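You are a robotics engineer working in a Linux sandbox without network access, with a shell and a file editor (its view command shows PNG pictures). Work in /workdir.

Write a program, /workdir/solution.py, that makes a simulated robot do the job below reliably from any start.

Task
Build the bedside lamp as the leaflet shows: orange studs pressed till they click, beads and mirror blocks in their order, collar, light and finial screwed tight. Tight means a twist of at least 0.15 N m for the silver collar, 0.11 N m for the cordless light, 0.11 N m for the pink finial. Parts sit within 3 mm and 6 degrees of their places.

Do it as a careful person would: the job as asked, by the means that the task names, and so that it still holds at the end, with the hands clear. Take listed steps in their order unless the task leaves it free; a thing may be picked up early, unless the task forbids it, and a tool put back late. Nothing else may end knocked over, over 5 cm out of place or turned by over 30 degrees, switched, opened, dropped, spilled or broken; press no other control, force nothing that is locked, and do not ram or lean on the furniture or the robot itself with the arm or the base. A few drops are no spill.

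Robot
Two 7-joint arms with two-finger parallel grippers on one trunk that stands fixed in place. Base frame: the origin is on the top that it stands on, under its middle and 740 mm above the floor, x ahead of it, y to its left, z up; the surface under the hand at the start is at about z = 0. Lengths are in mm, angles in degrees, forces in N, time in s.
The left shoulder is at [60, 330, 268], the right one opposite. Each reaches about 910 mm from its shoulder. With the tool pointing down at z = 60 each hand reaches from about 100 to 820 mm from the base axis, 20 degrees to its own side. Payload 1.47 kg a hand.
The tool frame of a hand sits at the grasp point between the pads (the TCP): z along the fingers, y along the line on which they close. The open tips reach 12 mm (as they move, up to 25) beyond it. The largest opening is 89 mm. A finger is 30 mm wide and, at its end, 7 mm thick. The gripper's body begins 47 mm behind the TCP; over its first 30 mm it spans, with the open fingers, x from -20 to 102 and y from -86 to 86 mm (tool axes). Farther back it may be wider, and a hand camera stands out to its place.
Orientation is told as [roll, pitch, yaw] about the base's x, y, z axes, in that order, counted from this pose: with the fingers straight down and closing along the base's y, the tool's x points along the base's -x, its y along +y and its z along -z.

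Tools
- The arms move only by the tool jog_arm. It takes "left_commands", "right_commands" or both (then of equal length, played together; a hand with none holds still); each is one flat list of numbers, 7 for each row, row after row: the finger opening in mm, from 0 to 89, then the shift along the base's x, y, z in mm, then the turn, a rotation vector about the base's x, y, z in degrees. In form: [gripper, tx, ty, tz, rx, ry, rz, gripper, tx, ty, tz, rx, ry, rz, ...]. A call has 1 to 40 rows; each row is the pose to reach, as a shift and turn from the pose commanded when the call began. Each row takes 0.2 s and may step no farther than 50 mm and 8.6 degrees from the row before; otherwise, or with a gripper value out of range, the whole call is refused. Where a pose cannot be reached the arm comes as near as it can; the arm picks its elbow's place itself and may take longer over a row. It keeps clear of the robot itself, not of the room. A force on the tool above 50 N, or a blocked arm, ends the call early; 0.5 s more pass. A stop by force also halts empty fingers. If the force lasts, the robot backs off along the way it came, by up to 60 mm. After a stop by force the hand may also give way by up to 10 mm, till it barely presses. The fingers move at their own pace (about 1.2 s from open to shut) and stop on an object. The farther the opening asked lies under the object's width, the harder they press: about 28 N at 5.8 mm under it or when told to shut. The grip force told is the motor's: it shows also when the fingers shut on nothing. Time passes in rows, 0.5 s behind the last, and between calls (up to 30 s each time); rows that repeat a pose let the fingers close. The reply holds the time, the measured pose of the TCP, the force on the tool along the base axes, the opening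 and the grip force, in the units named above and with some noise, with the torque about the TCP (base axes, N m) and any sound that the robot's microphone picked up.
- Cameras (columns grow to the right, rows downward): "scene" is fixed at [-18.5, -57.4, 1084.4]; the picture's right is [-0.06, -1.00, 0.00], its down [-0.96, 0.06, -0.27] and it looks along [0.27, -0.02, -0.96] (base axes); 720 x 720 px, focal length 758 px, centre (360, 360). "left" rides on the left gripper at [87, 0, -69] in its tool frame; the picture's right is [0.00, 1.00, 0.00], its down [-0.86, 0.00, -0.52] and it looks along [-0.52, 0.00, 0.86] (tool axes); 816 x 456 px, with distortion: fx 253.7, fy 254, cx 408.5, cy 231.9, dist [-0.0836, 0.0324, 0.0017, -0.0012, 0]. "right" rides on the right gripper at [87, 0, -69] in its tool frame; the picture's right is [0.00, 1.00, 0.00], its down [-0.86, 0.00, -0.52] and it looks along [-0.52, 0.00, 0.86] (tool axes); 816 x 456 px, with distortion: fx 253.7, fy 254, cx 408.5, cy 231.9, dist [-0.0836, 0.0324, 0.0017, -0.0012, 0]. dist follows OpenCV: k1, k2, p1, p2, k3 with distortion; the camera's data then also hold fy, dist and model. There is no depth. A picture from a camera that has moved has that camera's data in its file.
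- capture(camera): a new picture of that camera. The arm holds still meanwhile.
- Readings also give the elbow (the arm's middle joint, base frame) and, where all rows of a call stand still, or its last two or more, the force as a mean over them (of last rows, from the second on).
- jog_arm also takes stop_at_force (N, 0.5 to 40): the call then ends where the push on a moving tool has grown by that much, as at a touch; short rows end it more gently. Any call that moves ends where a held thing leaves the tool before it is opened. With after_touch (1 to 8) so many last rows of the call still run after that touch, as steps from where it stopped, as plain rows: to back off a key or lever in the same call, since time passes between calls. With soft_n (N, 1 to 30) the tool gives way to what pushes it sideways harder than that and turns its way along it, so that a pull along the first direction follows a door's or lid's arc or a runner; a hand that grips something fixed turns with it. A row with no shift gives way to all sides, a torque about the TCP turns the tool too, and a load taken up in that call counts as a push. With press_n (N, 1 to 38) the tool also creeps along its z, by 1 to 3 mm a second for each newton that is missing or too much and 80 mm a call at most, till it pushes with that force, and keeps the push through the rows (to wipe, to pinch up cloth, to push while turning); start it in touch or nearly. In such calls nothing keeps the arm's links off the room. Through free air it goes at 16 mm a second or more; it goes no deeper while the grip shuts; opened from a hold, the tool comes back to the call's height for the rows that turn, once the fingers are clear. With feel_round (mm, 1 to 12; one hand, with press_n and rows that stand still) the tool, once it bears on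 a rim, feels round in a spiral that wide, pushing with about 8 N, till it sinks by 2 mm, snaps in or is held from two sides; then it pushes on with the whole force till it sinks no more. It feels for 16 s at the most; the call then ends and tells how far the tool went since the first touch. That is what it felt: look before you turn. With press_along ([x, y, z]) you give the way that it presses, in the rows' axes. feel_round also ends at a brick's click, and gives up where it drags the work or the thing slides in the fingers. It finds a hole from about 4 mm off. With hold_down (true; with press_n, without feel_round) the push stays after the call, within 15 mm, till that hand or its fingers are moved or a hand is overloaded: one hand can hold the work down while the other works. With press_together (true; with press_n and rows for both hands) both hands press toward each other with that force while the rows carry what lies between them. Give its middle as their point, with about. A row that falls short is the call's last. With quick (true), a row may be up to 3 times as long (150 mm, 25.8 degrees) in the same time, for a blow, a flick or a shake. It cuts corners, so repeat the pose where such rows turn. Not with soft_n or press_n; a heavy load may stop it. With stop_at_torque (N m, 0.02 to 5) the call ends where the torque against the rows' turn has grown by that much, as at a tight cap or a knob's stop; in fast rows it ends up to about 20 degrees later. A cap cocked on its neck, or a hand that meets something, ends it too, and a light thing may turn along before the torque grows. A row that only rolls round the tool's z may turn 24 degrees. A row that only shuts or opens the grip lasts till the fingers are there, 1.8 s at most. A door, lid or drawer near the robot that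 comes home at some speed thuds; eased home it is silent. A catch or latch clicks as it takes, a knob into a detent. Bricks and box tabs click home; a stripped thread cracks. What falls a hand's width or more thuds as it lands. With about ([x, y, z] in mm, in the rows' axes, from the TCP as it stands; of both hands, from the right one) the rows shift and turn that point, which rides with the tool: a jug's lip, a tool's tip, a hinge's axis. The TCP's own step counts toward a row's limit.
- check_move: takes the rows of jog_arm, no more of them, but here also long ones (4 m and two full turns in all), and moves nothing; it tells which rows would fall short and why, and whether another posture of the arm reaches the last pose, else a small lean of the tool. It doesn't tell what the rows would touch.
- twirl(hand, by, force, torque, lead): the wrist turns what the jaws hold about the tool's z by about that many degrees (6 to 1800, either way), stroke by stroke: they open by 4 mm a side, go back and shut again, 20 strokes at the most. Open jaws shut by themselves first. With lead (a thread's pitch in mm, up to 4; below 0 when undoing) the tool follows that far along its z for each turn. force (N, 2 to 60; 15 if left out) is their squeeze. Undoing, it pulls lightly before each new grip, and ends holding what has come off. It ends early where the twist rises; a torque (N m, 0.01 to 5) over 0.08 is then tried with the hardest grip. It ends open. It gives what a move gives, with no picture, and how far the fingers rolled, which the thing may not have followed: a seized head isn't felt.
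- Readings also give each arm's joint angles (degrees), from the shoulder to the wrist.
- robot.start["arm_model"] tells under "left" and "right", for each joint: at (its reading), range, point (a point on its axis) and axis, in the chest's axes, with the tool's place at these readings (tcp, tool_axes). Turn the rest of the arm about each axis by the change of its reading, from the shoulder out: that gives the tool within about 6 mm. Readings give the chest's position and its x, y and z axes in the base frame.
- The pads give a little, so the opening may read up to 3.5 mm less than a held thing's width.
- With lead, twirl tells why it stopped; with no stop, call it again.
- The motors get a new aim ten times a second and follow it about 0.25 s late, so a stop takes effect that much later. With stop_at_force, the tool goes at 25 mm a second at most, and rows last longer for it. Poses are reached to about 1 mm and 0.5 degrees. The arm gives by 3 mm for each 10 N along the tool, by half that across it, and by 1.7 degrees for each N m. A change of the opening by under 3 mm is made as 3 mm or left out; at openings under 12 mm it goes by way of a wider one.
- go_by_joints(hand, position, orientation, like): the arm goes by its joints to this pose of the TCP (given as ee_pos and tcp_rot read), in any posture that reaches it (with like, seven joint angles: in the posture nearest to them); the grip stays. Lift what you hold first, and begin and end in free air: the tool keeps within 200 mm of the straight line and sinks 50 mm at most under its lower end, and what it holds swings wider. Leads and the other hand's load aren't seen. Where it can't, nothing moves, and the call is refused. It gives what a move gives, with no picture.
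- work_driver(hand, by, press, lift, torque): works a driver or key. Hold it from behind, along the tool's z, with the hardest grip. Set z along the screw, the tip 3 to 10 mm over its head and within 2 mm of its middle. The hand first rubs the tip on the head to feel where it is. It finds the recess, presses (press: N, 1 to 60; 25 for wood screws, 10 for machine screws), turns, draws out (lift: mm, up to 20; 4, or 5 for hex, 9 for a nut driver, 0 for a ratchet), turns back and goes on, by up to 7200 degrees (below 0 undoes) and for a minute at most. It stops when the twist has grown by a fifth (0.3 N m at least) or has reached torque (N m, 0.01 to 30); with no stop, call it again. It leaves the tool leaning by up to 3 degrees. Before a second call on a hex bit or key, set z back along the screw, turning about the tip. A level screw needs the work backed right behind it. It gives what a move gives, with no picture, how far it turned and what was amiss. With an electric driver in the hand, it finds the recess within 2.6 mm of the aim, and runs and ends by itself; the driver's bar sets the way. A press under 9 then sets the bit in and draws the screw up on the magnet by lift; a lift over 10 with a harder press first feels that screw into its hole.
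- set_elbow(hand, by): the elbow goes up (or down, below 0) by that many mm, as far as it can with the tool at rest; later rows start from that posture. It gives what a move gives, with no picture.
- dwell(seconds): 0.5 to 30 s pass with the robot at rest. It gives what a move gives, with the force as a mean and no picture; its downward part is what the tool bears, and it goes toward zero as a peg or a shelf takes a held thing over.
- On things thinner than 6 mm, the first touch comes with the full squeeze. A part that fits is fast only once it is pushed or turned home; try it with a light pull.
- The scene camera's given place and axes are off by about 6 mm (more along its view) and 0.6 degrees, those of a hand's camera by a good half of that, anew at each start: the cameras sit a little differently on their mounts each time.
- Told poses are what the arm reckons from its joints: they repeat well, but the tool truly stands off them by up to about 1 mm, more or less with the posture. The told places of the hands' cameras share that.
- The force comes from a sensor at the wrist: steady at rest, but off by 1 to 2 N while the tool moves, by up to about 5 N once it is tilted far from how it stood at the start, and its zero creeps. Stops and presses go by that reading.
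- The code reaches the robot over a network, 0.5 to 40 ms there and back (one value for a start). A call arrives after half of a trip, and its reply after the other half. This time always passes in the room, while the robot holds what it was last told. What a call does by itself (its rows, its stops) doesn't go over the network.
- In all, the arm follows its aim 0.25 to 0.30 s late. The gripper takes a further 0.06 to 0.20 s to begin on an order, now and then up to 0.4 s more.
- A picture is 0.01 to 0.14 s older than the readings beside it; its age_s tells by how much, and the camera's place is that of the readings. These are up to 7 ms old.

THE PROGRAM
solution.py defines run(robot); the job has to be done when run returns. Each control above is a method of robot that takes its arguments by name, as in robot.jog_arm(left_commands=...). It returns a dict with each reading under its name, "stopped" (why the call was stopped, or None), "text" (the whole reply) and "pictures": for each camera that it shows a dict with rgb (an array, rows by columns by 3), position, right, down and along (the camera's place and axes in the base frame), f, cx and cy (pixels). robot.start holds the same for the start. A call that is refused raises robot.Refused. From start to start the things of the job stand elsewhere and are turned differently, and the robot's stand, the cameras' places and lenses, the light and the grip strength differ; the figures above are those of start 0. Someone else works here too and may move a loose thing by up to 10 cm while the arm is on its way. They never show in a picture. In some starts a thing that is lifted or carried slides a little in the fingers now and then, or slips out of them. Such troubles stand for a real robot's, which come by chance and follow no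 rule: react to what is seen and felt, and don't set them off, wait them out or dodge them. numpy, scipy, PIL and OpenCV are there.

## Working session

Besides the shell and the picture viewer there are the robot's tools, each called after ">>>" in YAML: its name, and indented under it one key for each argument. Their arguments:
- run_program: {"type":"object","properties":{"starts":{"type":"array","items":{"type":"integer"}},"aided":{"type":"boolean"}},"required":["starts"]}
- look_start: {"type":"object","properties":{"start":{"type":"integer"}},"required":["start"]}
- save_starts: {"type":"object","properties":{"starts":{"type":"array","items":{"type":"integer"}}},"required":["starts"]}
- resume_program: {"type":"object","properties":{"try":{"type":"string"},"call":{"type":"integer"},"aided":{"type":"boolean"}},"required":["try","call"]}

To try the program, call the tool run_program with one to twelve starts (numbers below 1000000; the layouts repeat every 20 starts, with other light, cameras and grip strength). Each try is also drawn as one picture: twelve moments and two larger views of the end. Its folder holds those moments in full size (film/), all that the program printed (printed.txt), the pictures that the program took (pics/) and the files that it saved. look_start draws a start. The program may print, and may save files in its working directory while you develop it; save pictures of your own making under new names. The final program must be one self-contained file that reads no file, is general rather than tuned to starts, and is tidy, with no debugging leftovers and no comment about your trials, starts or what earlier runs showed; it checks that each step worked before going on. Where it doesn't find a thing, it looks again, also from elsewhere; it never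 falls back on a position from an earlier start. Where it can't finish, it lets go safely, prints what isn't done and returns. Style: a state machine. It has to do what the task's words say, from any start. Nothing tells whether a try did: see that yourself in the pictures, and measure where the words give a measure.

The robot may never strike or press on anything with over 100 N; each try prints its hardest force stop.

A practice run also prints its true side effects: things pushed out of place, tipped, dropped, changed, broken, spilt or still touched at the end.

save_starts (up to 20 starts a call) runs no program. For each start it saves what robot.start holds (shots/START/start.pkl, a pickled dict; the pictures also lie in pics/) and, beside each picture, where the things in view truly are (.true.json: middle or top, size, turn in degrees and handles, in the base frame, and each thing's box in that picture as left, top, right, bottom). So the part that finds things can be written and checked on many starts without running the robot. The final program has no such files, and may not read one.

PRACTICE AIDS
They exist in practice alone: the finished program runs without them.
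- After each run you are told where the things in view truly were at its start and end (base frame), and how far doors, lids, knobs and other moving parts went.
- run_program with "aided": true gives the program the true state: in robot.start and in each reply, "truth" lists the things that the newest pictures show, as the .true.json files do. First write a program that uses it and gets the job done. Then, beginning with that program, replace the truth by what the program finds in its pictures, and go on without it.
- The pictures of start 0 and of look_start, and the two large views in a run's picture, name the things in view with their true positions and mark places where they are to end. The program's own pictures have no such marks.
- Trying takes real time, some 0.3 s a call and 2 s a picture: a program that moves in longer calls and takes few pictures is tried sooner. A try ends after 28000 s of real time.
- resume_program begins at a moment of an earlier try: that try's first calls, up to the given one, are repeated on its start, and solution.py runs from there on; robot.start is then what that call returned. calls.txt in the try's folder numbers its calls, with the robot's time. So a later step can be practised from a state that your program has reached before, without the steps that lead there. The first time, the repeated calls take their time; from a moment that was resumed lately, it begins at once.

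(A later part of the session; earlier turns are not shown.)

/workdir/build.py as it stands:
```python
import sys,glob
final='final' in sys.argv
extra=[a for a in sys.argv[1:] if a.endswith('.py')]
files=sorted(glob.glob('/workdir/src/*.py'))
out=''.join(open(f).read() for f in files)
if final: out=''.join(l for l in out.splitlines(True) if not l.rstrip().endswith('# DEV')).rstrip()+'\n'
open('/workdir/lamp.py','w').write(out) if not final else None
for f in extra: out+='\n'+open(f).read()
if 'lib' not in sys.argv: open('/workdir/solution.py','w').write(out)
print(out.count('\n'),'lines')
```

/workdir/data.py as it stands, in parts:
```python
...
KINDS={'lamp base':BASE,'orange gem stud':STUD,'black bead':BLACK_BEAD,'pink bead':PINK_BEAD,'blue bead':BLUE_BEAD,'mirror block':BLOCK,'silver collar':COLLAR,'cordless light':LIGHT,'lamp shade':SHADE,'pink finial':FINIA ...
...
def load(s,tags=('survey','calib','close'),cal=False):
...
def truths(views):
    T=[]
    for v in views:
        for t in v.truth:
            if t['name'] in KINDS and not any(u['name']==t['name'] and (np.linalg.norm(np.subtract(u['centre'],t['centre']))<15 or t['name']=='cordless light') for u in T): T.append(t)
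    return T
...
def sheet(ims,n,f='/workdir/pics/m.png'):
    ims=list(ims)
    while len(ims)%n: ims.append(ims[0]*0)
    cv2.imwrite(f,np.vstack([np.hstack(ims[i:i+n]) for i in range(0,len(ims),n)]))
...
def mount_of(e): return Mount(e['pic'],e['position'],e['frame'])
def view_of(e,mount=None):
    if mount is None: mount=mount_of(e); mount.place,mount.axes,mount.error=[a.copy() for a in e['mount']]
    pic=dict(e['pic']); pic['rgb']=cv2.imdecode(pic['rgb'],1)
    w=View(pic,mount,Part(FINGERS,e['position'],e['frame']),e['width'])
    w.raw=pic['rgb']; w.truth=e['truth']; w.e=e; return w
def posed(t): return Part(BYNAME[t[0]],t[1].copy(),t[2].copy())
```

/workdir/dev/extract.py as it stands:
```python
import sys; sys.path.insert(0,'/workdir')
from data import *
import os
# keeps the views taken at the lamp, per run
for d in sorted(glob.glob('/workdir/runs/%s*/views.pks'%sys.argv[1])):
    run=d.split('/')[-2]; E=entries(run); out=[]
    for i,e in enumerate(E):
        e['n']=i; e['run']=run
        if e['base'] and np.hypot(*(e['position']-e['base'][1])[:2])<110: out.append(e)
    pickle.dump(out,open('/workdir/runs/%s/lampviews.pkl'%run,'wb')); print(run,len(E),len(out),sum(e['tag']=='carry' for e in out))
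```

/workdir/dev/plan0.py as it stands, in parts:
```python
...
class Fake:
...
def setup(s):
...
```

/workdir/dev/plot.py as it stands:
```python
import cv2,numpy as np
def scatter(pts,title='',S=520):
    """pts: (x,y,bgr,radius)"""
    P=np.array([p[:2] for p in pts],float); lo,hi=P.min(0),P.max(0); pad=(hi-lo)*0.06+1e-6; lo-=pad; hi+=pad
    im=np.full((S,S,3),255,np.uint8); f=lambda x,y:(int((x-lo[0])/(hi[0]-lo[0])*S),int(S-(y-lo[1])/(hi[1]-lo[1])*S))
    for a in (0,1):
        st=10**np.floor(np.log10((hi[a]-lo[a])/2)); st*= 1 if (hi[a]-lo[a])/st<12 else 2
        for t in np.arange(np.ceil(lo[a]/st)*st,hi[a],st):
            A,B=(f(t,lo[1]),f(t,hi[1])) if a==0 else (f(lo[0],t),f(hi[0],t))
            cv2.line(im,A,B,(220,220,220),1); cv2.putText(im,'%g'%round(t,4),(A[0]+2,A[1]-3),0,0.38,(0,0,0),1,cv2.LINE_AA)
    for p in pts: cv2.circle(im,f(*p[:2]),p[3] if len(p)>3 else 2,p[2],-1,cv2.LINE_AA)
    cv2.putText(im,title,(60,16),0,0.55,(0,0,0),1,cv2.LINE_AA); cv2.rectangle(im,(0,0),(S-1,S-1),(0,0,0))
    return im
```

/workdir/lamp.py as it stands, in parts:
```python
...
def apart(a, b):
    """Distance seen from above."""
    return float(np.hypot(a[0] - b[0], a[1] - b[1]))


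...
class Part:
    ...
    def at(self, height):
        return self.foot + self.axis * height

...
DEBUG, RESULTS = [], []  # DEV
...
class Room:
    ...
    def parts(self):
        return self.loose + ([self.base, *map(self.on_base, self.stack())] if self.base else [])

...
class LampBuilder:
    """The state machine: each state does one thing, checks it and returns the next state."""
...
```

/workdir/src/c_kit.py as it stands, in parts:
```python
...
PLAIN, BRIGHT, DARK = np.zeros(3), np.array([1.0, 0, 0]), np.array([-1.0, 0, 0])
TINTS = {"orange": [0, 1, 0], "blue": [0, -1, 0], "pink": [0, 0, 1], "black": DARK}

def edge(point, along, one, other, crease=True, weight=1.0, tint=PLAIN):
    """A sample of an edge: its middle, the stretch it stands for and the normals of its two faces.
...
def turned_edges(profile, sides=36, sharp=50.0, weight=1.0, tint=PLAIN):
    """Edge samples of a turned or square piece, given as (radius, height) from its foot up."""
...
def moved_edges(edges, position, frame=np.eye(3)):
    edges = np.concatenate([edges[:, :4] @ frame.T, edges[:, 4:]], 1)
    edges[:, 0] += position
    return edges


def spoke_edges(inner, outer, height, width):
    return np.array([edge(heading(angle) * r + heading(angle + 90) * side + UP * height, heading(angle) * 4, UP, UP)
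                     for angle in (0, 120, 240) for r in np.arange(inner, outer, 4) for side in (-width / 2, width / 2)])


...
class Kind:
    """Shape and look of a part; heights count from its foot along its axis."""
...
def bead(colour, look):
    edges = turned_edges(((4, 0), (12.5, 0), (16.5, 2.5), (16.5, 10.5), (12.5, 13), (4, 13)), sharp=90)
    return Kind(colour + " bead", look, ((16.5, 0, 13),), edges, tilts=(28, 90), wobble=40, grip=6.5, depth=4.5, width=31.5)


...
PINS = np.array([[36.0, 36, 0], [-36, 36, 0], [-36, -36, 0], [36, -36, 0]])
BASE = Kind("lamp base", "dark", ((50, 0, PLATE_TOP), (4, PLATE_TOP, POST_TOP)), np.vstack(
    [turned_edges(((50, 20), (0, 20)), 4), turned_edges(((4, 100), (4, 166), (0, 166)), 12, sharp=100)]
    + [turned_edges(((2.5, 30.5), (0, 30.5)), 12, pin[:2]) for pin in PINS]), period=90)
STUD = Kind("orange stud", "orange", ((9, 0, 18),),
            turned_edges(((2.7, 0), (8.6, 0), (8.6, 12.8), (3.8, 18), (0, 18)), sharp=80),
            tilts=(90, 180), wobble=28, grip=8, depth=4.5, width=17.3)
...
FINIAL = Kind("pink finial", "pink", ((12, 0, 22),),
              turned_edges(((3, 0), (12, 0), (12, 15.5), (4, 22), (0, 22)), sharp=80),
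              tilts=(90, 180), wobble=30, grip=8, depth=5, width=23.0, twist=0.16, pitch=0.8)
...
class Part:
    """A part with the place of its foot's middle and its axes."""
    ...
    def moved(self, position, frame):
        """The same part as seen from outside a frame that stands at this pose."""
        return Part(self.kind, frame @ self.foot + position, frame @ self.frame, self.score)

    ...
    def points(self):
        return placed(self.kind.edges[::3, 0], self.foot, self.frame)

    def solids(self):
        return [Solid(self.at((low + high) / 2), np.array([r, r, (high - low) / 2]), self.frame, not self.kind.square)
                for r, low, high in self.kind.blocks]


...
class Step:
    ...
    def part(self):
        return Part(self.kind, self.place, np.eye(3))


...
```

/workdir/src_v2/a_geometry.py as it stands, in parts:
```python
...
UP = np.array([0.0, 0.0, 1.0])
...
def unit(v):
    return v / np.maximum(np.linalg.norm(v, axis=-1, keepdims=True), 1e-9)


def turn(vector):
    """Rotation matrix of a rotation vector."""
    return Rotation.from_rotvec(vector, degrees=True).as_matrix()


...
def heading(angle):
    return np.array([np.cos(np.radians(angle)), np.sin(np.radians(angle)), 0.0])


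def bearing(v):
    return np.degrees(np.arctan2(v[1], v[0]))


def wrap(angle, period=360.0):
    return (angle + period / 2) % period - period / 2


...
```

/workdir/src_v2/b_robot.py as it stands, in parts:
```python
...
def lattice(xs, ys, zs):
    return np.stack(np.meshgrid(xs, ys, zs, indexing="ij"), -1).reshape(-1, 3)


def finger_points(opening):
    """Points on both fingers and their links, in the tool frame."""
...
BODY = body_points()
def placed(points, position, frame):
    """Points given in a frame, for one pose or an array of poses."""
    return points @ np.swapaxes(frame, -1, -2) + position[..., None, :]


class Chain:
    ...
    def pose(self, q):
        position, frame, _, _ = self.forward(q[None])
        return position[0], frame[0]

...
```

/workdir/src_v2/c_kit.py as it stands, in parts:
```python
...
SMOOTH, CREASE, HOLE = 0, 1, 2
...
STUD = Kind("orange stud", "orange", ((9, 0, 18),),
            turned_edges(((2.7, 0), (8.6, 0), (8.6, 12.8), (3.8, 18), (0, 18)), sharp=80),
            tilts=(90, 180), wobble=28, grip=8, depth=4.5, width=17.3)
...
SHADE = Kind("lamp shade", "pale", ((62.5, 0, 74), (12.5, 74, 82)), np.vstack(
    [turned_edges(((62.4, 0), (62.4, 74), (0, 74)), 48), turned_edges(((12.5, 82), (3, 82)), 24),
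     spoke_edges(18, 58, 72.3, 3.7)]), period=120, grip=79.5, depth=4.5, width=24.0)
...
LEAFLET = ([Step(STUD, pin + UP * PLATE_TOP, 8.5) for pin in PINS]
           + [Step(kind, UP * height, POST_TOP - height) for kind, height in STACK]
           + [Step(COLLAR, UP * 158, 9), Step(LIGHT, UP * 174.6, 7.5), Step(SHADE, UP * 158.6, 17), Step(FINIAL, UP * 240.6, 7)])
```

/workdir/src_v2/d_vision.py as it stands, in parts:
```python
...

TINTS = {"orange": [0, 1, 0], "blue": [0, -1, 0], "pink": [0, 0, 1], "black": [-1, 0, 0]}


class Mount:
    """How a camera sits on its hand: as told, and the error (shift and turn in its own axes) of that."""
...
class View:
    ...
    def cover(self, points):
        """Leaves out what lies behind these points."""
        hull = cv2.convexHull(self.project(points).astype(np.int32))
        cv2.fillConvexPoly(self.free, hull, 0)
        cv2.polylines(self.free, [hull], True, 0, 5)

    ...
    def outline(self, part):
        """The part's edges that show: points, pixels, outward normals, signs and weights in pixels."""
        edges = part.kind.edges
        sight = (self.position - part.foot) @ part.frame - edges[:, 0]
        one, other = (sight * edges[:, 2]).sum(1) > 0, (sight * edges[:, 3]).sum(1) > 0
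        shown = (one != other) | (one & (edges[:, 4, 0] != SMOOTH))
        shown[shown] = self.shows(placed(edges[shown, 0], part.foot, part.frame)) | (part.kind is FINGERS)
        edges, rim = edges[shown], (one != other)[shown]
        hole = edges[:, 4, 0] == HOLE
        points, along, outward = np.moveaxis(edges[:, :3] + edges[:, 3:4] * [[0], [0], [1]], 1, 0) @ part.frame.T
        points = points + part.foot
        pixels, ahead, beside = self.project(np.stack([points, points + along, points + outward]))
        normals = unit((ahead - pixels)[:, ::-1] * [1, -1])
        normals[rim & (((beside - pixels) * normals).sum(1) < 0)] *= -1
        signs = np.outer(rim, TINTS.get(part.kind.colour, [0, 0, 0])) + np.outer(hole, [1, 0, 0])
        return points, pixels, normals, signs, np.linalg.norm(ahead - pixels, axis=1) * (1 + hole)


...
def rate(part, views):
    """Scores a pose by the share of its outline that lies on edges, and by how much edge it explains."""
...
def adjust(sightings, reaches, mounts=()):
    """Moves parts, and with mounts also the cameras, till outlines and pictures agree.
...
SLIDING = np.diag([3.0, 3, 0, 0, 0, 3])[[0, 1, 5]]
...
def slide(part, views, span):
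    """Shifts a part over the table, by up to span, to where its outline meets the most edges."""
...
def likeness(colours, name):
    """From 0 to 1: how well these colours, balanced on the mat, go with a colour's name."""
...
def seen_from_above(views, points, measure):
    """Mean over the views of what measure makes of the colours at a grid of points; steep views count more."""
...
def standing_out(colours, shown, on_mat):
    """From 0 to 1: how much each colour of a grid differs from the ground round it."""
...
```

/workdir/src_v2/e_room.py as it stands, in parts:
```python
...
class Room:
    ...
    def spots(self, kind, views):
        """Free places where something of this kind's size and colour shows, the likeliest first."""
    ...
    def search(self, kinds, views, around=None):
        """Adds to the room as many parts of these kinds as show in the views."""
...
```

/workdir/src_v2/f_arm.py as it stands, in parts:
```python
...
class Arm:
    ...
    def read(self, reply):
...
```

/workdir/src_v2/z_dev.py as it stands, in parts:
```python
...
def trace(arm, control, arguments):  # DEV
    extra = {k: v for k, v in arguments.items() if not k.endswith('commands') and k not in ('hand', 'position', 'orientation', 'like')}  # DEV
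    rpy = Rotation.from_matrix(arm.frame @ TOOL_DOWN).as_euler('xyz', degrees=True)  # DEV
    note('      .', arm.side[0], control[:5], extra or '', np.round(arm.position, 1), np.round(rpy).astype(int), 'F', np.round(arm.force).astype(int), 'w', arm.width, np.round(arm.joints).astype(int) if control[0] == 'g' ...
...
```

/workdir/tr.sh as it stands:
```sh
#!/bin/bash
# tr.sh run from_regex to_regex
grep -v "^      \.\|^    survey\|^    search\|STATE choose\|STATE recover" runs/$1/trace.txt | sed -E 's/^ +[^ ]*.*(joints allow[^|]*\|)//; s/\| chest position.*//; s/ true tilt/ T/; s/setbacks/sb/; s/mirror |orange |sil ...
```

```bash
cd /workdir; export OMP_NUM_THREADS=1 OPENBLAS_NUM_THREADS=1; python3 - <<'E'
p='/workdir/src/c_kit.py'; s=open(p).read()
s=s.replace('''def spoke_edges(''','''def dot_edges(middle, radius, weight):
    """The rim of a small bright face that looks up."""
    return np.array([edge(middle + heading(angle) * radius, heading(angle - 90) * radius * np.pi / 6, UP, UP, True, weight, BRIGHT)
                     for angle in range(0, 360, 30)])


def spoke_edges(''')
s=s.replace('''edges = turned_edges(((4, 0), (12.5, 0), (16.5, 2.5), (16.5, 10.5), (12.5, 13), (4, 13)), sharp=90)''','''profile = ((4, 0), (12.5, 0), (16.5, 2.5), (16.5, 10.5), (12.5, 13), (4, 13))
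    edges = turned_edges(profile, sharp=90, tint=TINTS.get(look, PLAIN))''')
s=s.replace('''[turned_edges(((50, 20), (0, 20)), 4), turned_edges(((4, 100), (4, 166), (0, 166)), 12, sharp=100)]
    + [turned_edges(((2.5, 30.5), (0, 30.5)), 12, pin[:2]) for pin in PINS]), period=90)''','''[turned_edges(((50, 20), (0, 20)), 4), turned_edges(((4, 100), (4, 166), (0, 166)), 12, sharp=100)]
    + [dot_edges(pin + UP * 30.5, 2.5, 4) for pin in PINS]), period=90)''')
s=s.replace('''(3.8, 18), (0, 18)), sharp=80),''','''(3.8, 18), (0, 18)), sharp=80, tint=TINTS["orange"]),''')
s=s.replace('''(4, 22), (0, 22)), sharp=80),''','''(4, 22), (0, 22)), sharp=80, tint=TINTS["pink"]),''')
s=s.replace(''', "black": DARK}''','}')
open(p,'w').write(s)
p='/workdir/src/d_vision.py'; s=open(p).read()
s=s.replace('''TINTS = {"orange": [0, 1, 0], "blue": [0, -1, 0], "pink": [0, 0, 1], "black": [-1, 0, 0]}


''','')
s=s.replace("(one & (edges[:, 4, 0] != SMOOTH))","(one & (edges[:, 4, 0] > 0))")
s=s.replace('''        hole = edges[:, 4, 0] == HOLE
''','')
s=s.replace('''        signs = np.outer(rim, TINTS.get(part.kind.colour, [0, 0, 0])) + np.outer(hole, [1, 0, 0])
        return points, pixels, normals, signs, np.linalg.norm(ahead - pixels, axis=1) * (1 + hole)''','''        signs = edges[:, 5] * (rim | (edges[:, 2] == edges[:, 3]).all(1))[:, None]
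        return points, pixels, normals, signs, np.linalg.norm(ahead - pixels, axis=1) * edges[:, 4, 1]''')
open(p,'w').write(s)
E
python3 build.py lib
cat > dev/lamp0.py <<'E'
import sys; sys.path.insert(0,'/workdir')
from data import *
np.set_printoptions(precision=2,suppress=True,linewidth=200)
def cases(pat='016',tags=('carry',)):
    for f in sorted(glob.glob('/workdir/runs/%s*/lampviews.pkl'%pat)):
        for e in pickle.load(open(f,'rb')):
            t=[t for t in e['truth'] if t['name']=='lamp base']
            if e['tag'] in tags and t:
                v=view_of(e)
                if e['load'] and e['load'][0]!='lamp shade': v.cover(posed(e['load']).moved(e['position'],e['frame']).points())
                yaw=posed(e['base']).yaw; yaw+=wrap(t[0]['yaw']-yaw,90)
                yield e,v,np.array([*t[0]['centre'][:2],10.]),turn(UP*yaw)
E
cat > /tmp/a.py <<'E'
import sys; sys.path.insert(0,'/workdir/dev')
from lamp0 import *
C=[c for c in cases() if c[0]['built']<4]
print(len(C))
for tint in (1,-1):
 for r,z in ((2,31),(2.5,29),(2.5,30.5),(2.5,32),(3,30.5)):
  sc=[];er=[]
  for e,v,foot,fr in C:
    E=np.vstack([dot_edges(pin+UP*z,r,4) for pin in PINS[e['built']:]]); E[:,5]*=tint
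    k=Kind('pins','dark',BASE.blocks,E); p=Part(k,foot.copy(),fr)
    adjust([(slide(p,[v],2.0),[v],SLIDING[:2])],(2,2,2)); rate(p,[v]); sc.append(p.score); d=p.foot-foot; u=unit((v.position-foot)*[1,1,0]); er.append((np.hypot(*d[:2]),d@u))
  er=np.array(er); print(tint,r,z,np.percentile(sc,[5,25,50]),np.percentile(er[:,0],[50,90,100]),er[:,1].mean().round(2))
E
python3 /tmp/a.py
```

```text
1702 lines
92
1 2 31 [0.51 0.66 0.74] [0.59 1.37 2.96] 0.06
1 2.5 29 [0.44 0.57 0.75] [0.7  1.41 2.14] -0.38
1 2.5 30.5 [0.53 0.65 0.78] [0.55 1.29 1.96] 0.03
1 2.5 32 [0.5  0.61 0.78] [0.81 1.48 2.31] 0.51
1 3 30.5 [0.35 0.49 0.62] [0.63 1.29 1.95] 0.16
-1 2 31 [0.18 0.23 0.26] [3.82 4.4  4.9 ] 0.32
-1 2.5 29 [0.14 0.19 0.26] [4.03 4.96 5.49] 2.48
-1 2.5 30.5 [0.1  0.19 0.23] [4.17 4.92 5.59] 0.52
-1 2.5 32 [0.12 0.2  0.24] [4.07 4.75 5.87] -1.02
-1 3 30.5 [0.06 0.14 0.2 ] [3.35 5.2  5.86] 0.59
```

```bash
cd /workdir; export OMP_NUM_THREADS=1 OPENBLAS_NUM_THREADS=1; cat > /tmp/a.py <<'E'
import sys; sys.path.insert(0,'/workdir/dev')
from lamp0 import *
C=[c for c in cases(tags=('carry','check')) if not (c[0]['run'].endswith('27') and c[0]['built']>7)]
print(len(C))
def model(n,wp,wpin,wpost,wstack,covered):
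    E=[turned_edges(((50,20),(0,20)),4,weight=wp),turned_edges(((4,140),(4,166),(0,166)),12,sharp=100,weight=wpost)]
    if n>11: E=E[:1]
    E+=[dot_edges(pin+UP*30.5,2.4,wpin) for pin in PINS[n+covered:]]
    for s in LEAFLET[:n]:
        if s.kind is STUD or wstack and s.kind.colour in ('pink','blue'): E.append(moved_edges(s.kind.edges,s.place))
    return Kind('lamp','dark',BASE.blocks,np.vstack(E))
rng=np.random.default_rng(0)
for par in ((1,4,1,0),(0.3,4,1,0),(0.3,6,3,0),(0.1,6,0.1,0),(0.3,6,1,1)):
  R=[]
  for e,v,foot,fr in C:
    if e['built']>12: continue
    k=model(e['built'],*par,int(e['tag']=='check')); p=Part(k,foot+np.r_[rng.uniform(-4,4,2),0],turn(UP*rng.uniform(-2,2))@fr)
    adjust([(slide(p,[v],6.0),[v],SLIDING)],(3,2,2)); rate(p,[v]); d=p.foot-foot
    o=Part(k,foot+heading(rng.uniform(0,360))*rng.uniform(20,80),turn(UP*rng.uniform(-20,20))@fr); adjust([(slide(o,[v],6.0),[v],SLIDING)],(3,2,2)); rate(o,[v])
    R.append((e['built'],p.score,np.hypot(*d[:2]),abs(wrap(p.yaw-bearing(fr[:,0]))),o.score,int(e['run'][-2:]),e['n']))
  R=np.array(R); print(par)
  for nm,m in (('first',R[:,0]==0),('studs',(R[:,0]>0)&(R[:,0]<4)),('stack',R[:,0]>=4)):
    print('  ',nm,m.sum(),'score',np.percentile(R[m,1],[0,5,50]),'wrong',np.percentile(R[m,4],[50,95,100]),'err',np.percentile(R[m,2],[50,90,100]),'yaw',np.percentile(R[m,3],[50,90,100]),R[m][R[m,2].argmax(),5:])
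E
python3 /tmp/a.py
```

```text
281
(1, 4, 1, 0)
   first 38 score [0.54 0.57 0.67] wrong [0.08 0.17 0.22] err [0.51 1.1  1.53] yaw [0.17 0.39 0.46] [38. 23.]
   studs 155 score [0.38 0.43 0.58] wrong [0.08 0.15 0.26] err [0.62 1.37 2.39] yaw [0.27 0.75 1.59] [27. 54.]
   stack 88 score [0.32 0.39 0.48] wrong [0.1  0.17 0.19] err [0.72 1.4  2.6 ] yaw [0.28 0.59 1.09] [34. 81.]
(0.3, 4, 1, 0)
   first 38 score [0.48 0.53 0.67] wrong [0.09 0.17 0.46] err [0.49 1.09 1.23] yaw [0.19 0.38 0.49] [38. 23.]
   studs 155 score [0.32 0.44 0.58] wrong [0.07 0.15 0.21] err [0.56 1.26 1.94] yaw [0.27 0.62 1.73] [33. 44.]
   stack 88 score [0.31 0.41 0.48] wrong [0.07 0.17 0.19] err [0.7  1.31 2.18] yaw [0.26 0.68 1.54] [34. 84.]
(0.3, 6, 3, 0)
   first 38 score [0.4  0.42 0.65] wrong [0.1  0.2  0.36] err [0.46 1.12 1.39] yaw [0.22 0.42 0.74] [38. 23.]
   studs 155 score [0.32 0.39 0.57] wrong [0.07 0.21 0.41] err [0.52 1.2  1.8 ] yaw [0.27 0.55 1.43] [ 30. 113.]
   stack 88 score [0.29 0.39 0.46] wrong [0.08 0.21 0.33] err [0.73 1.25 2.35] yaw [0.32 0.73 1.52] [ 34. 114.]
(0.1, 6, 0.1, 0)
   first 38 score [0.48 0.55 0.67] wrong [0.11 0.25 0.57] err [0.57 1.21 1.52] yaw [0.24 0.46 1.1 ] [23. 24.]
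   studs 155 score [0.34 0.4  0.61] wrong [0.06 0.17 0.25] err [0.66 1.35 2.18] yaw [0.31 0.8  1.78] [34. 45.]
   stack 88 score [0.36 0.45 0.51] wrong [0.03 0.15 0.22] err [0.96 1.51 2.92] yaw [0.33 0.79 1.57] [34. 81.]
(0.3, 6, 1, 1)
   first 38 score [0.39 0.5  0.67] wrong [0.08 0.21 0.34] err [0.5  1.13 1.75] yaw [0.2  0.4  0.76] [38. 23.]
   studs 155 score [0.34 0.44 0.59] wrong [0.07 0.19 0.38] err [0.6  1.27 1.96] yaw [0.27 0.61 1.28] [33. 44.]
   stack 88 score [0.25 0.29 0.46] wrong [0.06 0.14 0.22] err [0.7  1.21 2.32] yaw [0.26 0.74 1.59] [ 34. 114.]
```

```bash
cd /workdir; grep -h -B4 " pop" runs/016_start*/trace.txt | grep -v "STATE\|^--" | sed -E "s/ +/ /g; s/row [0-9]+ \(.* hand\): //; s/; the commanded.*one//" | cut -c1-200 | head -48; grep -h "snap" runs/016_start*/trace.txt | grep -o "'press_n': [0-9]*[,}]\|stop_at_force" | sort | uniq -c
```

```text
 . r jog_a {'press_n': 20} [331.6 20.7 61.5] [ 0 0 -165] F [-7 -5 18] w 16.3 
 . r jog_a {'press_n': 26} [332.5 20.9 59.2] [ 0 0 -165] F [-8 -7 25] w 16.3 
 . r jog_a {'press_n': 38} [333.5 21.5 57. ] [ 0 0 -165] F [-11 -10 37] w 16.3 
 left -3.7
 . r jog_a {'stop_at_force': 10} [333.5 21.6 57.1] [ 0 0 -165] F [-5 -6 26] w 16.3 pop 
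 left 1.7
 . r jog_a {'press_n': 14} [332.1 20.8 62.2] [ 0 0 -165] F [-6 -4 14] w 16.3 
 . r jog_a {'press_n': 20} [332.1 20.8 62.2] [ 0 0 -165] F [-8 -6 21] w 16.3 
 . r jog_a {'press_n': 26} [333.2 21.2 59.2] [ 0 0 -165] F [-8 -9 26] w 16.3 
 . r jog_a {'press_n': 38} [334.1 21.8 57.2] [ 0 0 -165] F [-11 -12 42] w 16.3 pop 
 . r jog_a {'press_n': 26} [410.2 -79.9 59.7] [ 0 0 -105] F [-11 -7 26] w 16.3 
 . r jog_a {'press_n': 38} [410.4 -79.2 57.4] [ 0 0 -105] F [-16 -9 38] w 16.3 snap 
 left -3.2
 . r jog_a [410.5 -79.3 57.2] [ 0 0 -105] F [0 0 0] w 30.8 pop 
 . r jog_a {'press_n': 26} [365. -24.5 60.3] [ 0 2 -149] F [-9 -9 26] w 16.5 
 . r jog_a {'press_n': 34} [366. -23.9 58.2] [ 0 2 -149] F [ -8 -10 32] w 16.5 snap 
 left -2.8
 . r jog_a [366.1 -23.7 58.9] [ 0 2 -149] F [0 0 0] w 30.7 pop 
 . l jog_a {'press_n': 20} [329.1 87.1 61. ] [ 0 0 -165] F [-4 6 18] w 17.2 
 . l jog_a {'press_n': 26} [329.6 87.4 57.7] [ 0 0 -165] F [-6 9 24] w 16.8 
 . l jog_a {'press_n': 34} [329.7 87.2 57.5] [ 0 0 -165] F [-10 11 33] w 16.3 
 left -2.9
 . l jog_a {'stop_at_force': 10} [329.8 87.1 57.5] [ 0 0 -165] F [-6 9 22] w 16.3 pop 
 left -1.6
 . l jog_a {'press_n': 14} [315.9 58.6 59.2] [0 0 0] F [-5 6 14] w 17.3 
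 . l jog_a {'press_n': 20} [316. 58.5 58.9] [0 0 0] F [-7 8 19] w 17.3 
 . l jog_a {'press_n': 26} [316.7 58.6 57.1] [0 0 0] F [-11 14 32] w 17.3 
 . l jog_a {'press_n': 38} [317.1 57.6 57.2] [0 0 0] F [-14 17 42] w 16.7 pop 
 left 0.4
 . r jog_a {'press_n': 14} [313.7 58.1 61. ] [0 0 0] F [-4 -5 14] w 16.5 
 . r jog_a {'press_n': 20} [313.8 58.2 61. ] [0 0 0] F [-5 -8 20] w 16.5 
 . r jog_a {'press_n': 26} [313.8 58. 59.4] [0 0 0] F [ -7 -10 26] w 16.5 
 . r jog_a {'press_n': 38} [314.8 58.8 57.2] [0 0 0] F [ -8 -18 38] w 16.5 pop 
 left 1.4
 . r jog_a {'press_n': 14} [314.9 58.6 61.8] [0 0 0] F [-2 -2 13] w 16.5 
 . r jog_a {'press_n': 20} [314.9 58.6 61.8] [0 0 0] F [-4 -5 20] w 16.5 
 . r jog_a {'press_n': 26} [315.6 58.6 59.7] [0 0 0] F [-6 -8 26] w 16.5 
 . r jog_a {'press_n': 38} [316.3 58.8 57.5] [0 0 0] F [-10 -15 39] w 16.5 pop 
 . l jog_a {'press_n': 26} [351.8 66.7 61.2] [ 0 0 15] F [-7 6 25] w 16.3 
 . l jog_a {'press_n': 34} [352.3 66.7 57.4] [ 0 0 15] F [-8 10 33] w 16.3 snap 
 left -4.0
 . l jog_a [352.1 66.9 57.2] [ 0 0 15] F [0 0 0] w 30.9 pop 
 . l jog_a {'press_n': 26} [402.8 167.7 60.8] [ 0 0 -180] F [-8 6 26] w 16.4 
 . l jog_a {'press_n': 38} [403.5 167.6 57.4] [ 0 0 -180] F [-12 8 38] w 16.4 snap 
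 left -3.2
 . l jog_a [403.4 167.5 57.1] [ 0 0 -180] F [0 0 0] w 30.8 pop 
 . l jog_a {'press_n': 26} [414.1 96.1 60.9] [ 0 0 -150] F [-9 6 25] w 16.4 
 . l jog_a {'press_n': 34} [414.6 96.1 57.1] [ 0 0 -150] F [-12 10 35] w 16.4 snap 
      5 'press_n': 14}
      5 'press_n': 20}
     11 'press_n': 26}
     11 'press_n': 34,
      6 'press_n': 34}
      5 'press_n': 38}
      1 stop_at_force
```

```bash
cd /workdir; export OMP_NUM_THREADS=1 OPENBLAS_NUM_THREADS=1; cat > /tmp/a.py <<'E'
import sys; sys.path.insert(0,'/workdir'); sys.path.insert(0,'/workdir/dev')
from plan0 import *
from plot import scatter
b=setup(0); arms={a.side:a for a in b.arms}
S=pickle.load(open('dev/oracle_samples.pkl','rb'))
np.set_printoptions(precision=0,suppress=True,linewidth=200)
A=[];B=[];Cc=[];D=[]
for side,q,oq,w,lab,bd in S:
    if lab!=2: continue
    arm=arms[side]; p,fr=arm.chain.pose(q); sh=arm.other.chain.shoulder
    hand=placed(np.vstack([BODY,finger_points(w)]),p,fr); o=arm.other.solids(oq)
    d=hand-sh*[1,1,0]; r=np.hypot(d[:,0],d[:,1])+np.maximum(d[:,2]-300,0); i=r.argmin()
    loc=(hand[i]-p)@fr
    c=(0,0,255) if loc[0]>60 else (255,0,0) if loc[2]>-30 else (0,160,0) if loc[2]>-80 else (0,0,0)
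    A.append((r[i],d[i,2],c,2)); B.append((d[i,0],d[i,1]*arm.sign,c,2))
    t=(sh*[1,1,0]+UP*min(d[i,2],268)-p)@fr; Cc.append((t[0],t[1],c,2)); D.append((np.hypot(*t[:2]),t[2],c,2))
sheet([scatter(A,'r,z of nearest hand point (red cam, blue finger, green knuckle)'),scatter(B,'x,y'),scatter(Cc,'column in tool x,y'),scatter(D,'column in tool r,z')],2)
E
python3 /tmp/a.py
```

```text
(no output)
```

View /workdir/pics/m.png

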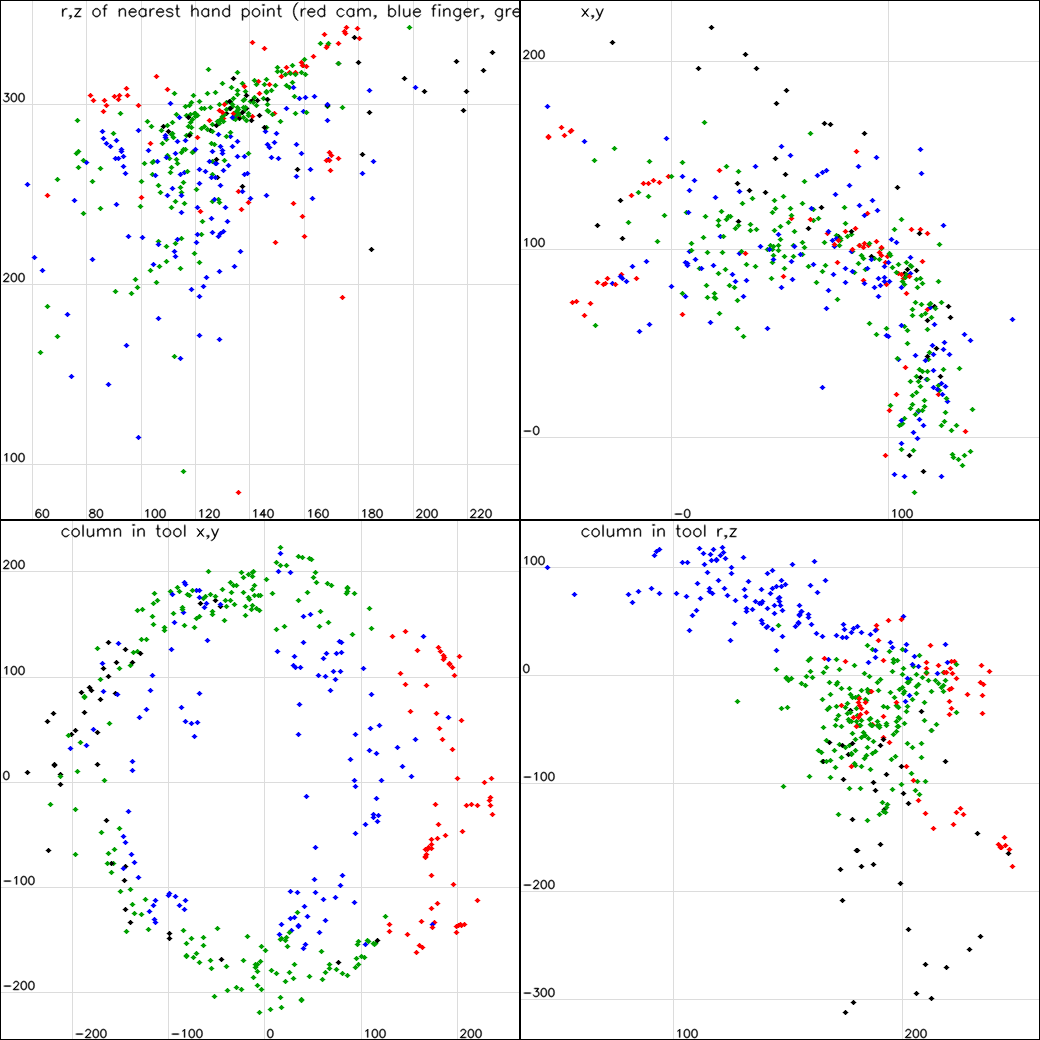

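```bash
cd /workdir
for s in 27 32; do echo == $s; grep -n "STATE [a-z_]* [6-9] \|STATE [a-z_]* 1[0-9] " runs/016_start$s/trace.txt | head -1; ./tr.sh 016_start$s 150 | awk '/STATE carry 7 /{f=1} f' | grep -v "STATE\|in hand\|grip \[" | head -32; done
```

```text
== 27
586:STATE choose 6 sb 0 t 2806 822
    lamp #153 [381.4  75.8  10. ] tilt 0 yaw 34 score 0.37 [ 2.1 -2.5  0. ] err [ 2.4 -2.2  0.5] T 0 yaw -55.0 [10.0, 177.0]
    left 78.0
    left 17.6
    lamp #154 [379.6  74.1  10. ] tilt 0 yaw 34 score 0.37 [-1.8 -1.7  0. ] err [ 0.6 -0.9  0.5] T 0 yaw -58.0 [10.0, 177.0]
    check #155 block [379.6  74.1  85.6] tilt 0 yaw 37 score 0.40 high -0.4 askew 2.6 err [ 0.6  0.1 -0.4] T 0 yaw -51.0 [86.0, 114.0]
    hover #156 block [377.   76.3  85.6] tilt 0 yaw 37 score 0.44 [-2.6  2.2  0. ] err [-2.   2.3 -0.4] T 0 yaw -51.0 [86.0, 114.0]
    lamp #157 [383.4  68.   10. ] tilt 0 yaw 33 score 0.31 [ 3.8 -6.1 -0. ] err [ 4.4 -7.   0.5] T 0 yaw -58.0 [10.0, 177.0]
    check #158 block [383.4  68.   90.3] tilt 0 yaw 118 score 0.21 high 4.3 askew -4.6 err [ 5.4 -6.   4.3] T 0 yaw -55.0 [86.0, 114.0]
    check #159 block [383.4  68.   91.3] tilt 0 yaw 37 score 0.17 high 5.3 askew 3.6 err [ 5.4 -6.   5.3] T 0 yaw -55.0 [86.0, 114.0]
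SETBACK the block does not show in its place
    found #177 block [382.7 134.2  23.8] tilt 90 yaw 68 score 0.30 err [ 10.9  48.2 -35.2] T 0 yaw -149.0 [45.0, 73.0]
    examine #179 block [392.1 123.8  10. ] tilt 0 yaw 30 score 0.27 [(0, 12), (90, 11), (90, 11), (24, 6), (0, 3)] err [ 13.1  49.8 -35. ] T 0 yaw -14
SETBACK the left hand did not get through
    examine #181 block [402.1 424.1  10. ] tilt 0 yaw 34 score 0.55 [(0, 187), (0, 187), (0, 187), (90, 63), (90, 59)] err [0.1 0.1 0. ] T 0 yaw -56.0
    hover #182 block [401.9 424.2  10. ] tilt 0 yaw 34 score 0.57 [-0.2  0.1  0. ] err [-0.1  0.2  0. ] T 0 yaw -56.0 [10.0, 38.0]
    lamp #184 [378.6  75.3  10. ] tilt 0 yaw 31 score 0.39 [-4.9  7.3  0. ] err [-0.4  0.3  0.5] T 0 yaw -58.0 [10.0, 177.0]
    left 27.7
    left 27.8
    left 28.9
    lamp #185 [377.7  72.7  10. ] tilt 0 yaw 29 score 0.40 [-0.8 -2.6 -0. ] err [-0.3  0.7  0.5] T 0 yaw -60.0 [10.0, 177.0]
    check #186 block [377.7  72.7  88.1] tilt 0 yaw 113 score 0.33 high 2.1 askew -5.9 err [-0.3  0.7  2.1] T 0 yaw -68.0 [86.0, 114.0]
    hover #187 block [377.9  71.1  88.1] tilt 0 yaw 113 score 0.27 [ 0.2 -1.6  0. ] err [-0.1 -0.9  2.1] T 0 yaw -68.0 [86.0, 114.0]
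    lamp #188 [372.5  69.2  10. ] tilt 0 yaw 30 score 0.38 [-5.3 -3.4  0. ] err [-5.5 -2.8  0.5] T 0 yaw -60.0 [10.0, 177.0]
    check #189 block [372.5  69.2  85.7] tilt 0 yaw 110 score 0.13 high -0.3 askew -10.1 err [-5.5 -2.8 -0.3] T 0 yaw -60.0 [86.0, 114.0]
    check #190 block [372.5  69.2  85.6] tilt 0 yaw 108 score 0.17 high -0.4 askew -11.2 err [-5.5 -2.8 -0.4] T 0 yaw -60.0 [86.0, 114.0]
SETBACK the block does not show in its place
    found #193 block [425.3   9.6  23.8] tilt 90 yaw -75 score 0.28 err [ 40.4 -50.2 -35.2] T 0 yaw -153.0 [45.0, 73.0]
SETBACK the left hand did not get through
    examine #196 block [397.3 114.4  14.5] tilt 24 yaw 98 score 0.24 [(24, -3), (0, -5), (90, -6), (0, -6), (90, -11)] err [ 18.7  48.1 -31.8] T 0 yaw
SETBACK the block is not where it was
    found #199 block [364.8  30.   36.8] tilt 32 yaw 57 score 0.33 err [-11.4 -34.6 -10.4] T 0 yaw -152.0 [45.0, 73.0]
SETBACK the left hand did not get through
== 32
763:STATE choose 6 sb 0 t 3505 932
    lamp #123 [445.8 139.8  10. ] tilt 0 yaw 10 score 0.45 [ 0.5 -0.   0. ] err [ 0.8 -0.2  0.5] T 0 yaw 11.0 [10.0, 177.0]
    left 19.3
    lamp #124 [445.6 140.1  10. ] tilt 0 yaw 10 score 0.45 [-0.2  0.3  0. ] err [0.6 0.1 0.5] T 0 yaw 11.0 [10.0, 177.0]
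    check #125 block [445.6 140.1  86. ] tilt 0 yaw 97 score 0.44 high -0.0 askew -3.2 err [-0.4  0.1 -0. ] T 0 yaw 102.0 [86.0, 114.0]
    hover #126 block [443.9 140.7  86. ] tilt 0 yaw 97 score 0.42 [-1.7  0.6  0. ] err [-2.1  0.7 -0. ] T 0 yaw 102.0 [86.0, 114.0]
    lamp #127 [436.9 137.9  10. ] tilt 0 yaw 11 score 0.45 [-8.7 -2.2  0. ] err [-8.1 -2.1  0.5] T 0 yaw 11.0 [10.0, 177.0]
    check #128 block [436.9 137.9  86.4] tilt 0 yaw 16 score 0.20 high 0.4 askew 5.1 err [-9.1 -2.1  0.4] T 0 yaw 100.0 [86.0, 114.0]
    check #129 block [436.9 137.9  86.6] tilt 0 yaw 15 score 0.20 high 0.6 askew 4.9 err [-9.1 -2.1  0.6] T 0 yaw 100.0 [86.0, 114.0]
SETBACK the block does not show in its place
    check #149 block [436.9 137.9  86.5] tilt 0 yaw 9 score 0.17 high 0.5 askew -1.8 err [-9.1 -2.1  0.5] T 0 yaw 100.0 [86.0, 114.0]
    check #150 block [436.9 137.9  86.5] tilt 0 yaw 96 score 0.16 high 0.5 askew -4.1 err [-9.1 -2.1  0.5] T 0 yaw 100.0 [86.0, 114.0]
SETBACK the block does not show in its place
    found #153 block [439.1  94.   37.3] tilt 22 yaw -172 score 0.31 err [-12.3 -46.4  -8.8] T 0 yaw -169.0 [45.0, 73.0]
    examine #155 block [437.8 102.   23.8] tilt 89 yaw -174 score 0.28 [(90, 13), (28, 2), (0, -3), (31, -5), (25, -6)] err [-22.1 -39.4 -35.2] T 0 ya
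    examine #157 pink finial [319.9  -3.7  10. ] tilt 0 yaw 0 score 0.64 [(0, 79), (90, 34), (180, 32), (90, 31), (90, 16)] err [-0.1  0.3  0. ] T 0 y
    hover #158 pink finial [319.6  -3.3  10. ] tilt 0 yaw 0 score 0.65 [-0.2  0.4  0. ] err [-0.4  0.7  0. ] T 0 yaw 139.0 [10.0, 32.0]
   set down [299.  28.  21.] tilt 0
    examine #161 block [426.8 100.2  23.8] tilt 90 yaw 61 score 0.27 [(90, 7), (90, 7), (30, -2), (90, -3), (0, -6)] err [-30.1 -48.6 -35.2] T 0 yaw -
    examine #162 block [418.4  80.8  23.8] tilt 90 yaw -100 score 0.24 [(90, -5), (90, -7), (25, -17), (90, -18), (0, -25)] err [-25.1 -45.5 -35.2] T 
SETBACK the block is not where it was
    found #165 block [489.2 -62.4  11.7] tilt 28 yaw -21 score 0.33 err [88.9 72.6  0. ] T 0 yaw 169.0 [10.0, 38.0]
    examine #167 block [ 407.  -134.1   10. ] tilt 0 yaw 76 score 0.56 [(0, 195), (0, 194), (0, 193), (90, 80), (90, 78)] err [ 0.   0.9 -0. ] T 0 yaw
    hover #168 block [ 408.  -134.9   10. ] tilt 0 yaw 76 score 0.63 [ 1.  -0.8  0. ] err [ 1.   0.1 -0. ] T 0 yaw 169.0 [10.0, 38.0]
    lamp #170 [445.  140.2  10. ] tilt 0 yaw 12 score 0.41 [8.1 2.3 0. ] err [0.  0.2 0.5] T 0 yaw 11.0 [10.0, 177.0]
    left 28.0
    left 27.8
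    left 27.8
    lamp #171 [445.9 138.6  10. ] tilt 0 yaw 11 score 0.37 [ 0.9 -1.6  0. ] err [-0.1 -0.4  0.5] T 0 yaw 10.0 [10.0, 177.0]
    check #172 block [445.9 138.6  87.5] tilt 0 yaw 9 score 0.24 high 1.5 askew -2.2 err [-0.1 -0.4  1.5] T 0 yaw 103.0 [86.0, 114.0]
    check #173 block [445.9 138.6  85.7] tilt 0 yaw 11 score 0.25 high -0.3 askew 0.0 err [-0.1 -0.4 -0.3] T 0 yaw 103.0 [86.0, 114.0]
    examine #175 blue bead [236.1 163.6  10. ] tilt 0 yaw 0 score 0.68 [(0, 150), (90, -4), (90, -4), (90, -6)] err [ 0.1  0.6 -0.5] T 0 yaw 11.0 [10.
    hover #176 blue bead [236.1 163.3  10. ] tilt 0 yaw 0 score 0.70 [-0.  -0.3  0. ] err [ 0.1  0.3 -0.5] T 0 yaw 11.0 [10.0, 23.0]
```

```bash
cd /workdir; python3 - <<'E'
import re,glob,numpy as np,collections
np.set_printoptions(precision=2,suppress=True,linewidth=200)
D=collections.defaultdict(list)
for f in glob.glob('runs/016*/trace.txt'):
    for l in open(f):
        m=re.match(r'\s+(survey|found|examine|hover|forgot) #\d+ (.*?) \[.*?tilt (\d+) yaw \S+ score ([\d.]+)(.*)',l)
        if not m: continue
        e=re.search(r'err \[(.*?)\] true tilt (\d+)',m[5]); err=np.array(e[1].split(),float) if e else np.array([99,99,99.])
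        D[(m[2].split()[-1] if 'black' not in m[2] else 'blackbead',m[1] if m[1]!='found' else 'survey')].append((float(m[4]),np.hypot(*err[:2]),abs(int(m[3])-int(e[2])) if e else 0,int(m[3])))
for k in sorted(D):
    A=np.array(D[k]); t=A[:,1]<8
    print('%-10s %-8s'%k,'true',t.sum(),np.percentile(A[t,0],[0,5,50]) if t.any() else '','err',np.percentile(A[t,1],[50,95,100]) if t.any() else '','tiltbad',(A[t,2]>15).sum(),'| false',(~t).sum(),np.percentile(A[~t,0],[50,90,100]) if (~t).any() else '')
E
grep -h "^mounts" runs/016*/trace.txt | sed 's/.*mat//' | cut -c1-200
```

```text
base       survey   true 12 [0.4  0.41 0.44] err [0.34 0.89 0.98] tiltbad 0 | false 0 
bead       examine  true 61 [0.46 0.51 0.68] err [0.42 1.08 1.26] tiltbad 0 | false 0 
bead       hover    true 13 [0.52 0.59 0.67] err [0.36 0.93 0.95] tiltbad 0 | false 0 
bead       survey   true 26 [0.51 0.53 0.67] err [0.67 0.98 0.99] tiltbad 0 | false 0 
blackbead  examine  true 24 [0.58 0.59 0.68] err [0.41 0.63 1.6 ] tiltbad 0 | false 0 
blackbead  hover    true 9 [0.49 0.52 0.61] err [0.41 0.86 1.02] tiltbad 0 | false 0 
blackbead  survey   true 26 [0.53 0.54 0.65] err [0.5  1.03 1.46] tiltbad 0 | false 0 
block      examine  true 17 [0.45 0.46 0.58] err [0.7  1.11 1.21] tiltbad 0 | false 20 [0.27 0.3  0.34]
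block      forgot   true 0  err  tiltbad 0 | false 3 [0.12 0.13 0.13]
block      hover    true 31 [0.27 0.32 0.55] err [0.91 2.77 3.06] tiltbad 0 | false 0 
block      survey   true 39 [0.45 0.49 0.6 ] err [0.5  1.17 1.49] tiltbad 0 | false 13 [0.29 0.33 0.33]
collar     examine  true 1 [0.43 0.43 0.43] err [0.28 0.28 0.28] tiltbad 0 | false 0 
collar     hover    true 1 [0.35 0.35 0.35] err [0.41 0.41 0.41] tiltbad 0 | false 0 
collar     survey   true 13 [0.4  0.41 0.47] err [0.99 1.55 1.58] tiltbad 1 | false 0 
finial     examine  true 1 [0.64 0.64 0.64] err [0.32 0.32 0.32] tiltbad 0 | false 0 
finial     hover    true 1 [0.65 0.65 0.65] err [0.81 0.81 0.81] tiltbad 0 | false 0 
finial     survey   true 13 [0.53 0.54 0.64] err [1.08 1.61 1.87] tiltbad 0 | false 0 
light      examine  true 4 [0.48 0.48 0.48] err [0.71 0.87 0.9 ] tiltbad 0 | false 4 [0.24 0.24 0.24]
light      hover    true 4 [0.41 0.41 0.47] err [0.99 1.32 1.33] tiltbad 0 | false 0 
light      survey   true 13 [0.47 0.47 0.56] err [0.63 1.39 1.63] tiltbad 0 | false 4 [0.27 0.28 0.28]
shade      survey   true 13 [0.47 0.51 0.6 ] err [0.5  1.33 1.64] tiltbad 0 | false 0 
stud       examine  true 165 [0.4  0.52 0.65] err [0.54 1.23 1.82] tiltbad 0 | false 0 
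stud       forgot   true 0  err  tiltbad 0 | false 1 [0. 0. 0.]
stud       hover    true 115 [0.03 0.33 0.62] err [0.78 1.92 2.75] tiltbad 0 | false 1 [0. 0. 0.]
stud       survey   true 59 [0.32 0.37 0.61] err [0.6  1.29 3.89] tiltbad 4 | false 0 
 [ 192. -489.  -10.] [513. 377.  10.] missing []
 [ 142. -388.  -10.] [462. 479.  10.] missing []
 [ 191. -438.  -10.] [512. 428.  10.] missing []
 [ 192. -438.  -10.] [513. 428.  10.] missing []
 [ 192. -338.  -10.] [513. 529.  10.] missing ['lamp shade']
 [ 142. -488.  -10.] [463. 378.  10.] missing ['lamp base']
 [ 142. -488.  -10.] [463. 378.  10.] missing []
 [ 192. -438.  -10.] [513. 428.  10.] missing []
 [ 190. -559.  -10.] [511. 308.  10.] missing []
 [ 179. -430.  -10.] [500. 437.  10.] missing []
 [ 192. -338.  -10.] [512. 528.  10.] missing []
 [ 187. -426.  -10.] [508. 441.  10.] missing []
 [ 192. -539.  -10.] [514. 329.  10.] missing []
```

```bash
cd /workdir; export OMP_NUM_THREADS=1 OPENBLAS_NUM_THREADS=1; cat > dev/sur0.py <<'E'
import sys; sys.path.insert(0,'/workdir'); sys.path.insert(0,'/workdir/dev')
from plan0 import *
import lamp
def first_views(run,n=18):
    f=open('/workdir/runs/%s/views.pks'%run,'rb'); E=[]
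    while True:
        e=pickle.load(f)
        if e['tag']!='look_from' or e['base'] or np.abs(e['mount'][2]).max()>0: return E
        E.append(e)
def survey(run):
    s=int(run.split('start')[1]); b=LampBuilder(Fake(pickle.load(open(f'/workdir/shots/{s%20}/start.pkl','rb')))); E=first_views(run)
    for a in b.arms:
        e=[e for e in E if e['side']==a.side][0]; a.mount=mount_of(e); a.mount.place,a.mount.axes=e['mount'][:2]
    V=[view_of(e,b.arms[e['side']=='right'].mount) for e in E]
    for i,v in enumerate(V): v.number=i
    b.overview=lambda: V
    lamp.note=lambda *w:None; lamp.audit=lambda *w:None
    try: b.survey()
    except Setback as e: print('setback',e)
    return b,V
if __name__=='__main__':
  for run in sys.argv[1:]:
    t0=time.time(); lamp.DEBUG[:]=[0]; b,V=survey(run); T=truths(V); out=[]
    for t in T:
        k=KINDS[t['name']]; P=[p for p in b.room.parts() if p.kind is k and apart(p.at(k.height/2),t['centre'])<6]
        if not P: out.append('MISS %s %s rejected %s'%(k.name,t['centre'],[(p.foot.round(),round(p.score,2)) for p in lamp.DEBUG[1:] if p.kind is k][:4]))
        elif P[0].score<0.42 or abs(P[0].tilt-t['tilt'])>15: out.append('%s %.2f tilt %d/%d'%(k.name,P[0].score,P[0].tilt,t['tilt']))
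    print(run,len(V),'%.0fs'%(time.time()-t0),'base %.2f'%(b.room.base.score if b.room.base else 0),'; '.join(out),flush=True)
E
python3 build.py lib; python3 dev/sur0.py 016_start30 016_start27
```

```text
1702 lines
setback the kit does not show
016_start30 18 32s base 0.00 MISS lamp base [269.0, 36.0, 93.0] rejected [(array([ 315., -302.,   10.]), np.float64(0.13)), (array([182., 316.,   0.]), np.float64(0.12)), (array([ 349., -303.,   10.]), np.float64(0.12)), (array([ 116., -384.,    0.]), np.float64(0.07))]; orange stud 0.39 tilt 89/0; silver collar 0.40 tilt 0/0
016_start27 18 39s base 0.57 MISS lamp shade [450.0, -261.0, 51.0] rejected [(array([511., -30.,   0.]), np.float64(0.18)), (array([ 424., -197.,   10.]), np.float64(0.18)), (array([368., 376.,  10.]), np.float64(0.1)), (array([105., 310.,   0.]), np.float64(0.09))]
```

```bash
cd /workdir; export OMP_NUM_THREADS=1 OPENBLAS_NUM_THREADS=1; cat > /tmp/a.py <<'E'
import sys; sys.path.insert(0,'/workdir/dev')
from sur0 import *
ims=[]
for run,kind in (('016_start30',BASE),('016_start27',SHADE)):
    b,V=survey(run); room=b.room
    low, high = room.mat.centre - room.mat.half, room.mat.centre + room.mat.half
    xs = np.arange(low[0] - 230, high[0] + 15, 3)
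    points = lattice(xs, np.arange(low[1] - 110, high[1] + 110, 3), [0]).reshape(len(xs), -1, 3)
    floor = room.floor(points); points[..., 2] = floor + min(kind.blocks[0][2] * 0.7, kind.radius * 1.4)
    def measure(colours, shown):
        like = likeness(colours, kind.colour)
        return like * standing_out(colours, shown, floor > 0) if kind.colour == "pale" else like
    ev=np.float32(seen_from_above(V,points,measure)); im=cv2.cvtColor(np.uint8(ev*255),8)
    room.loose=[]
    for i,s in enumerate(room.spots(kind,V)[:6]): cv2.putText(im,str(i),(int((s[1]-points[0,0,1])/3),int((s[0]-xs[0])/3)),0,.4,(0,0,255))
    ims.append(cv2.resize(im[::-1,::-1],(700,390))); ims.append(cv2.resize(V[8].raw[...,::-1],(700,390)))
sheet(ims,2)
E
python3 /tmp/a.py
```

```text
setback the kit does not show
```

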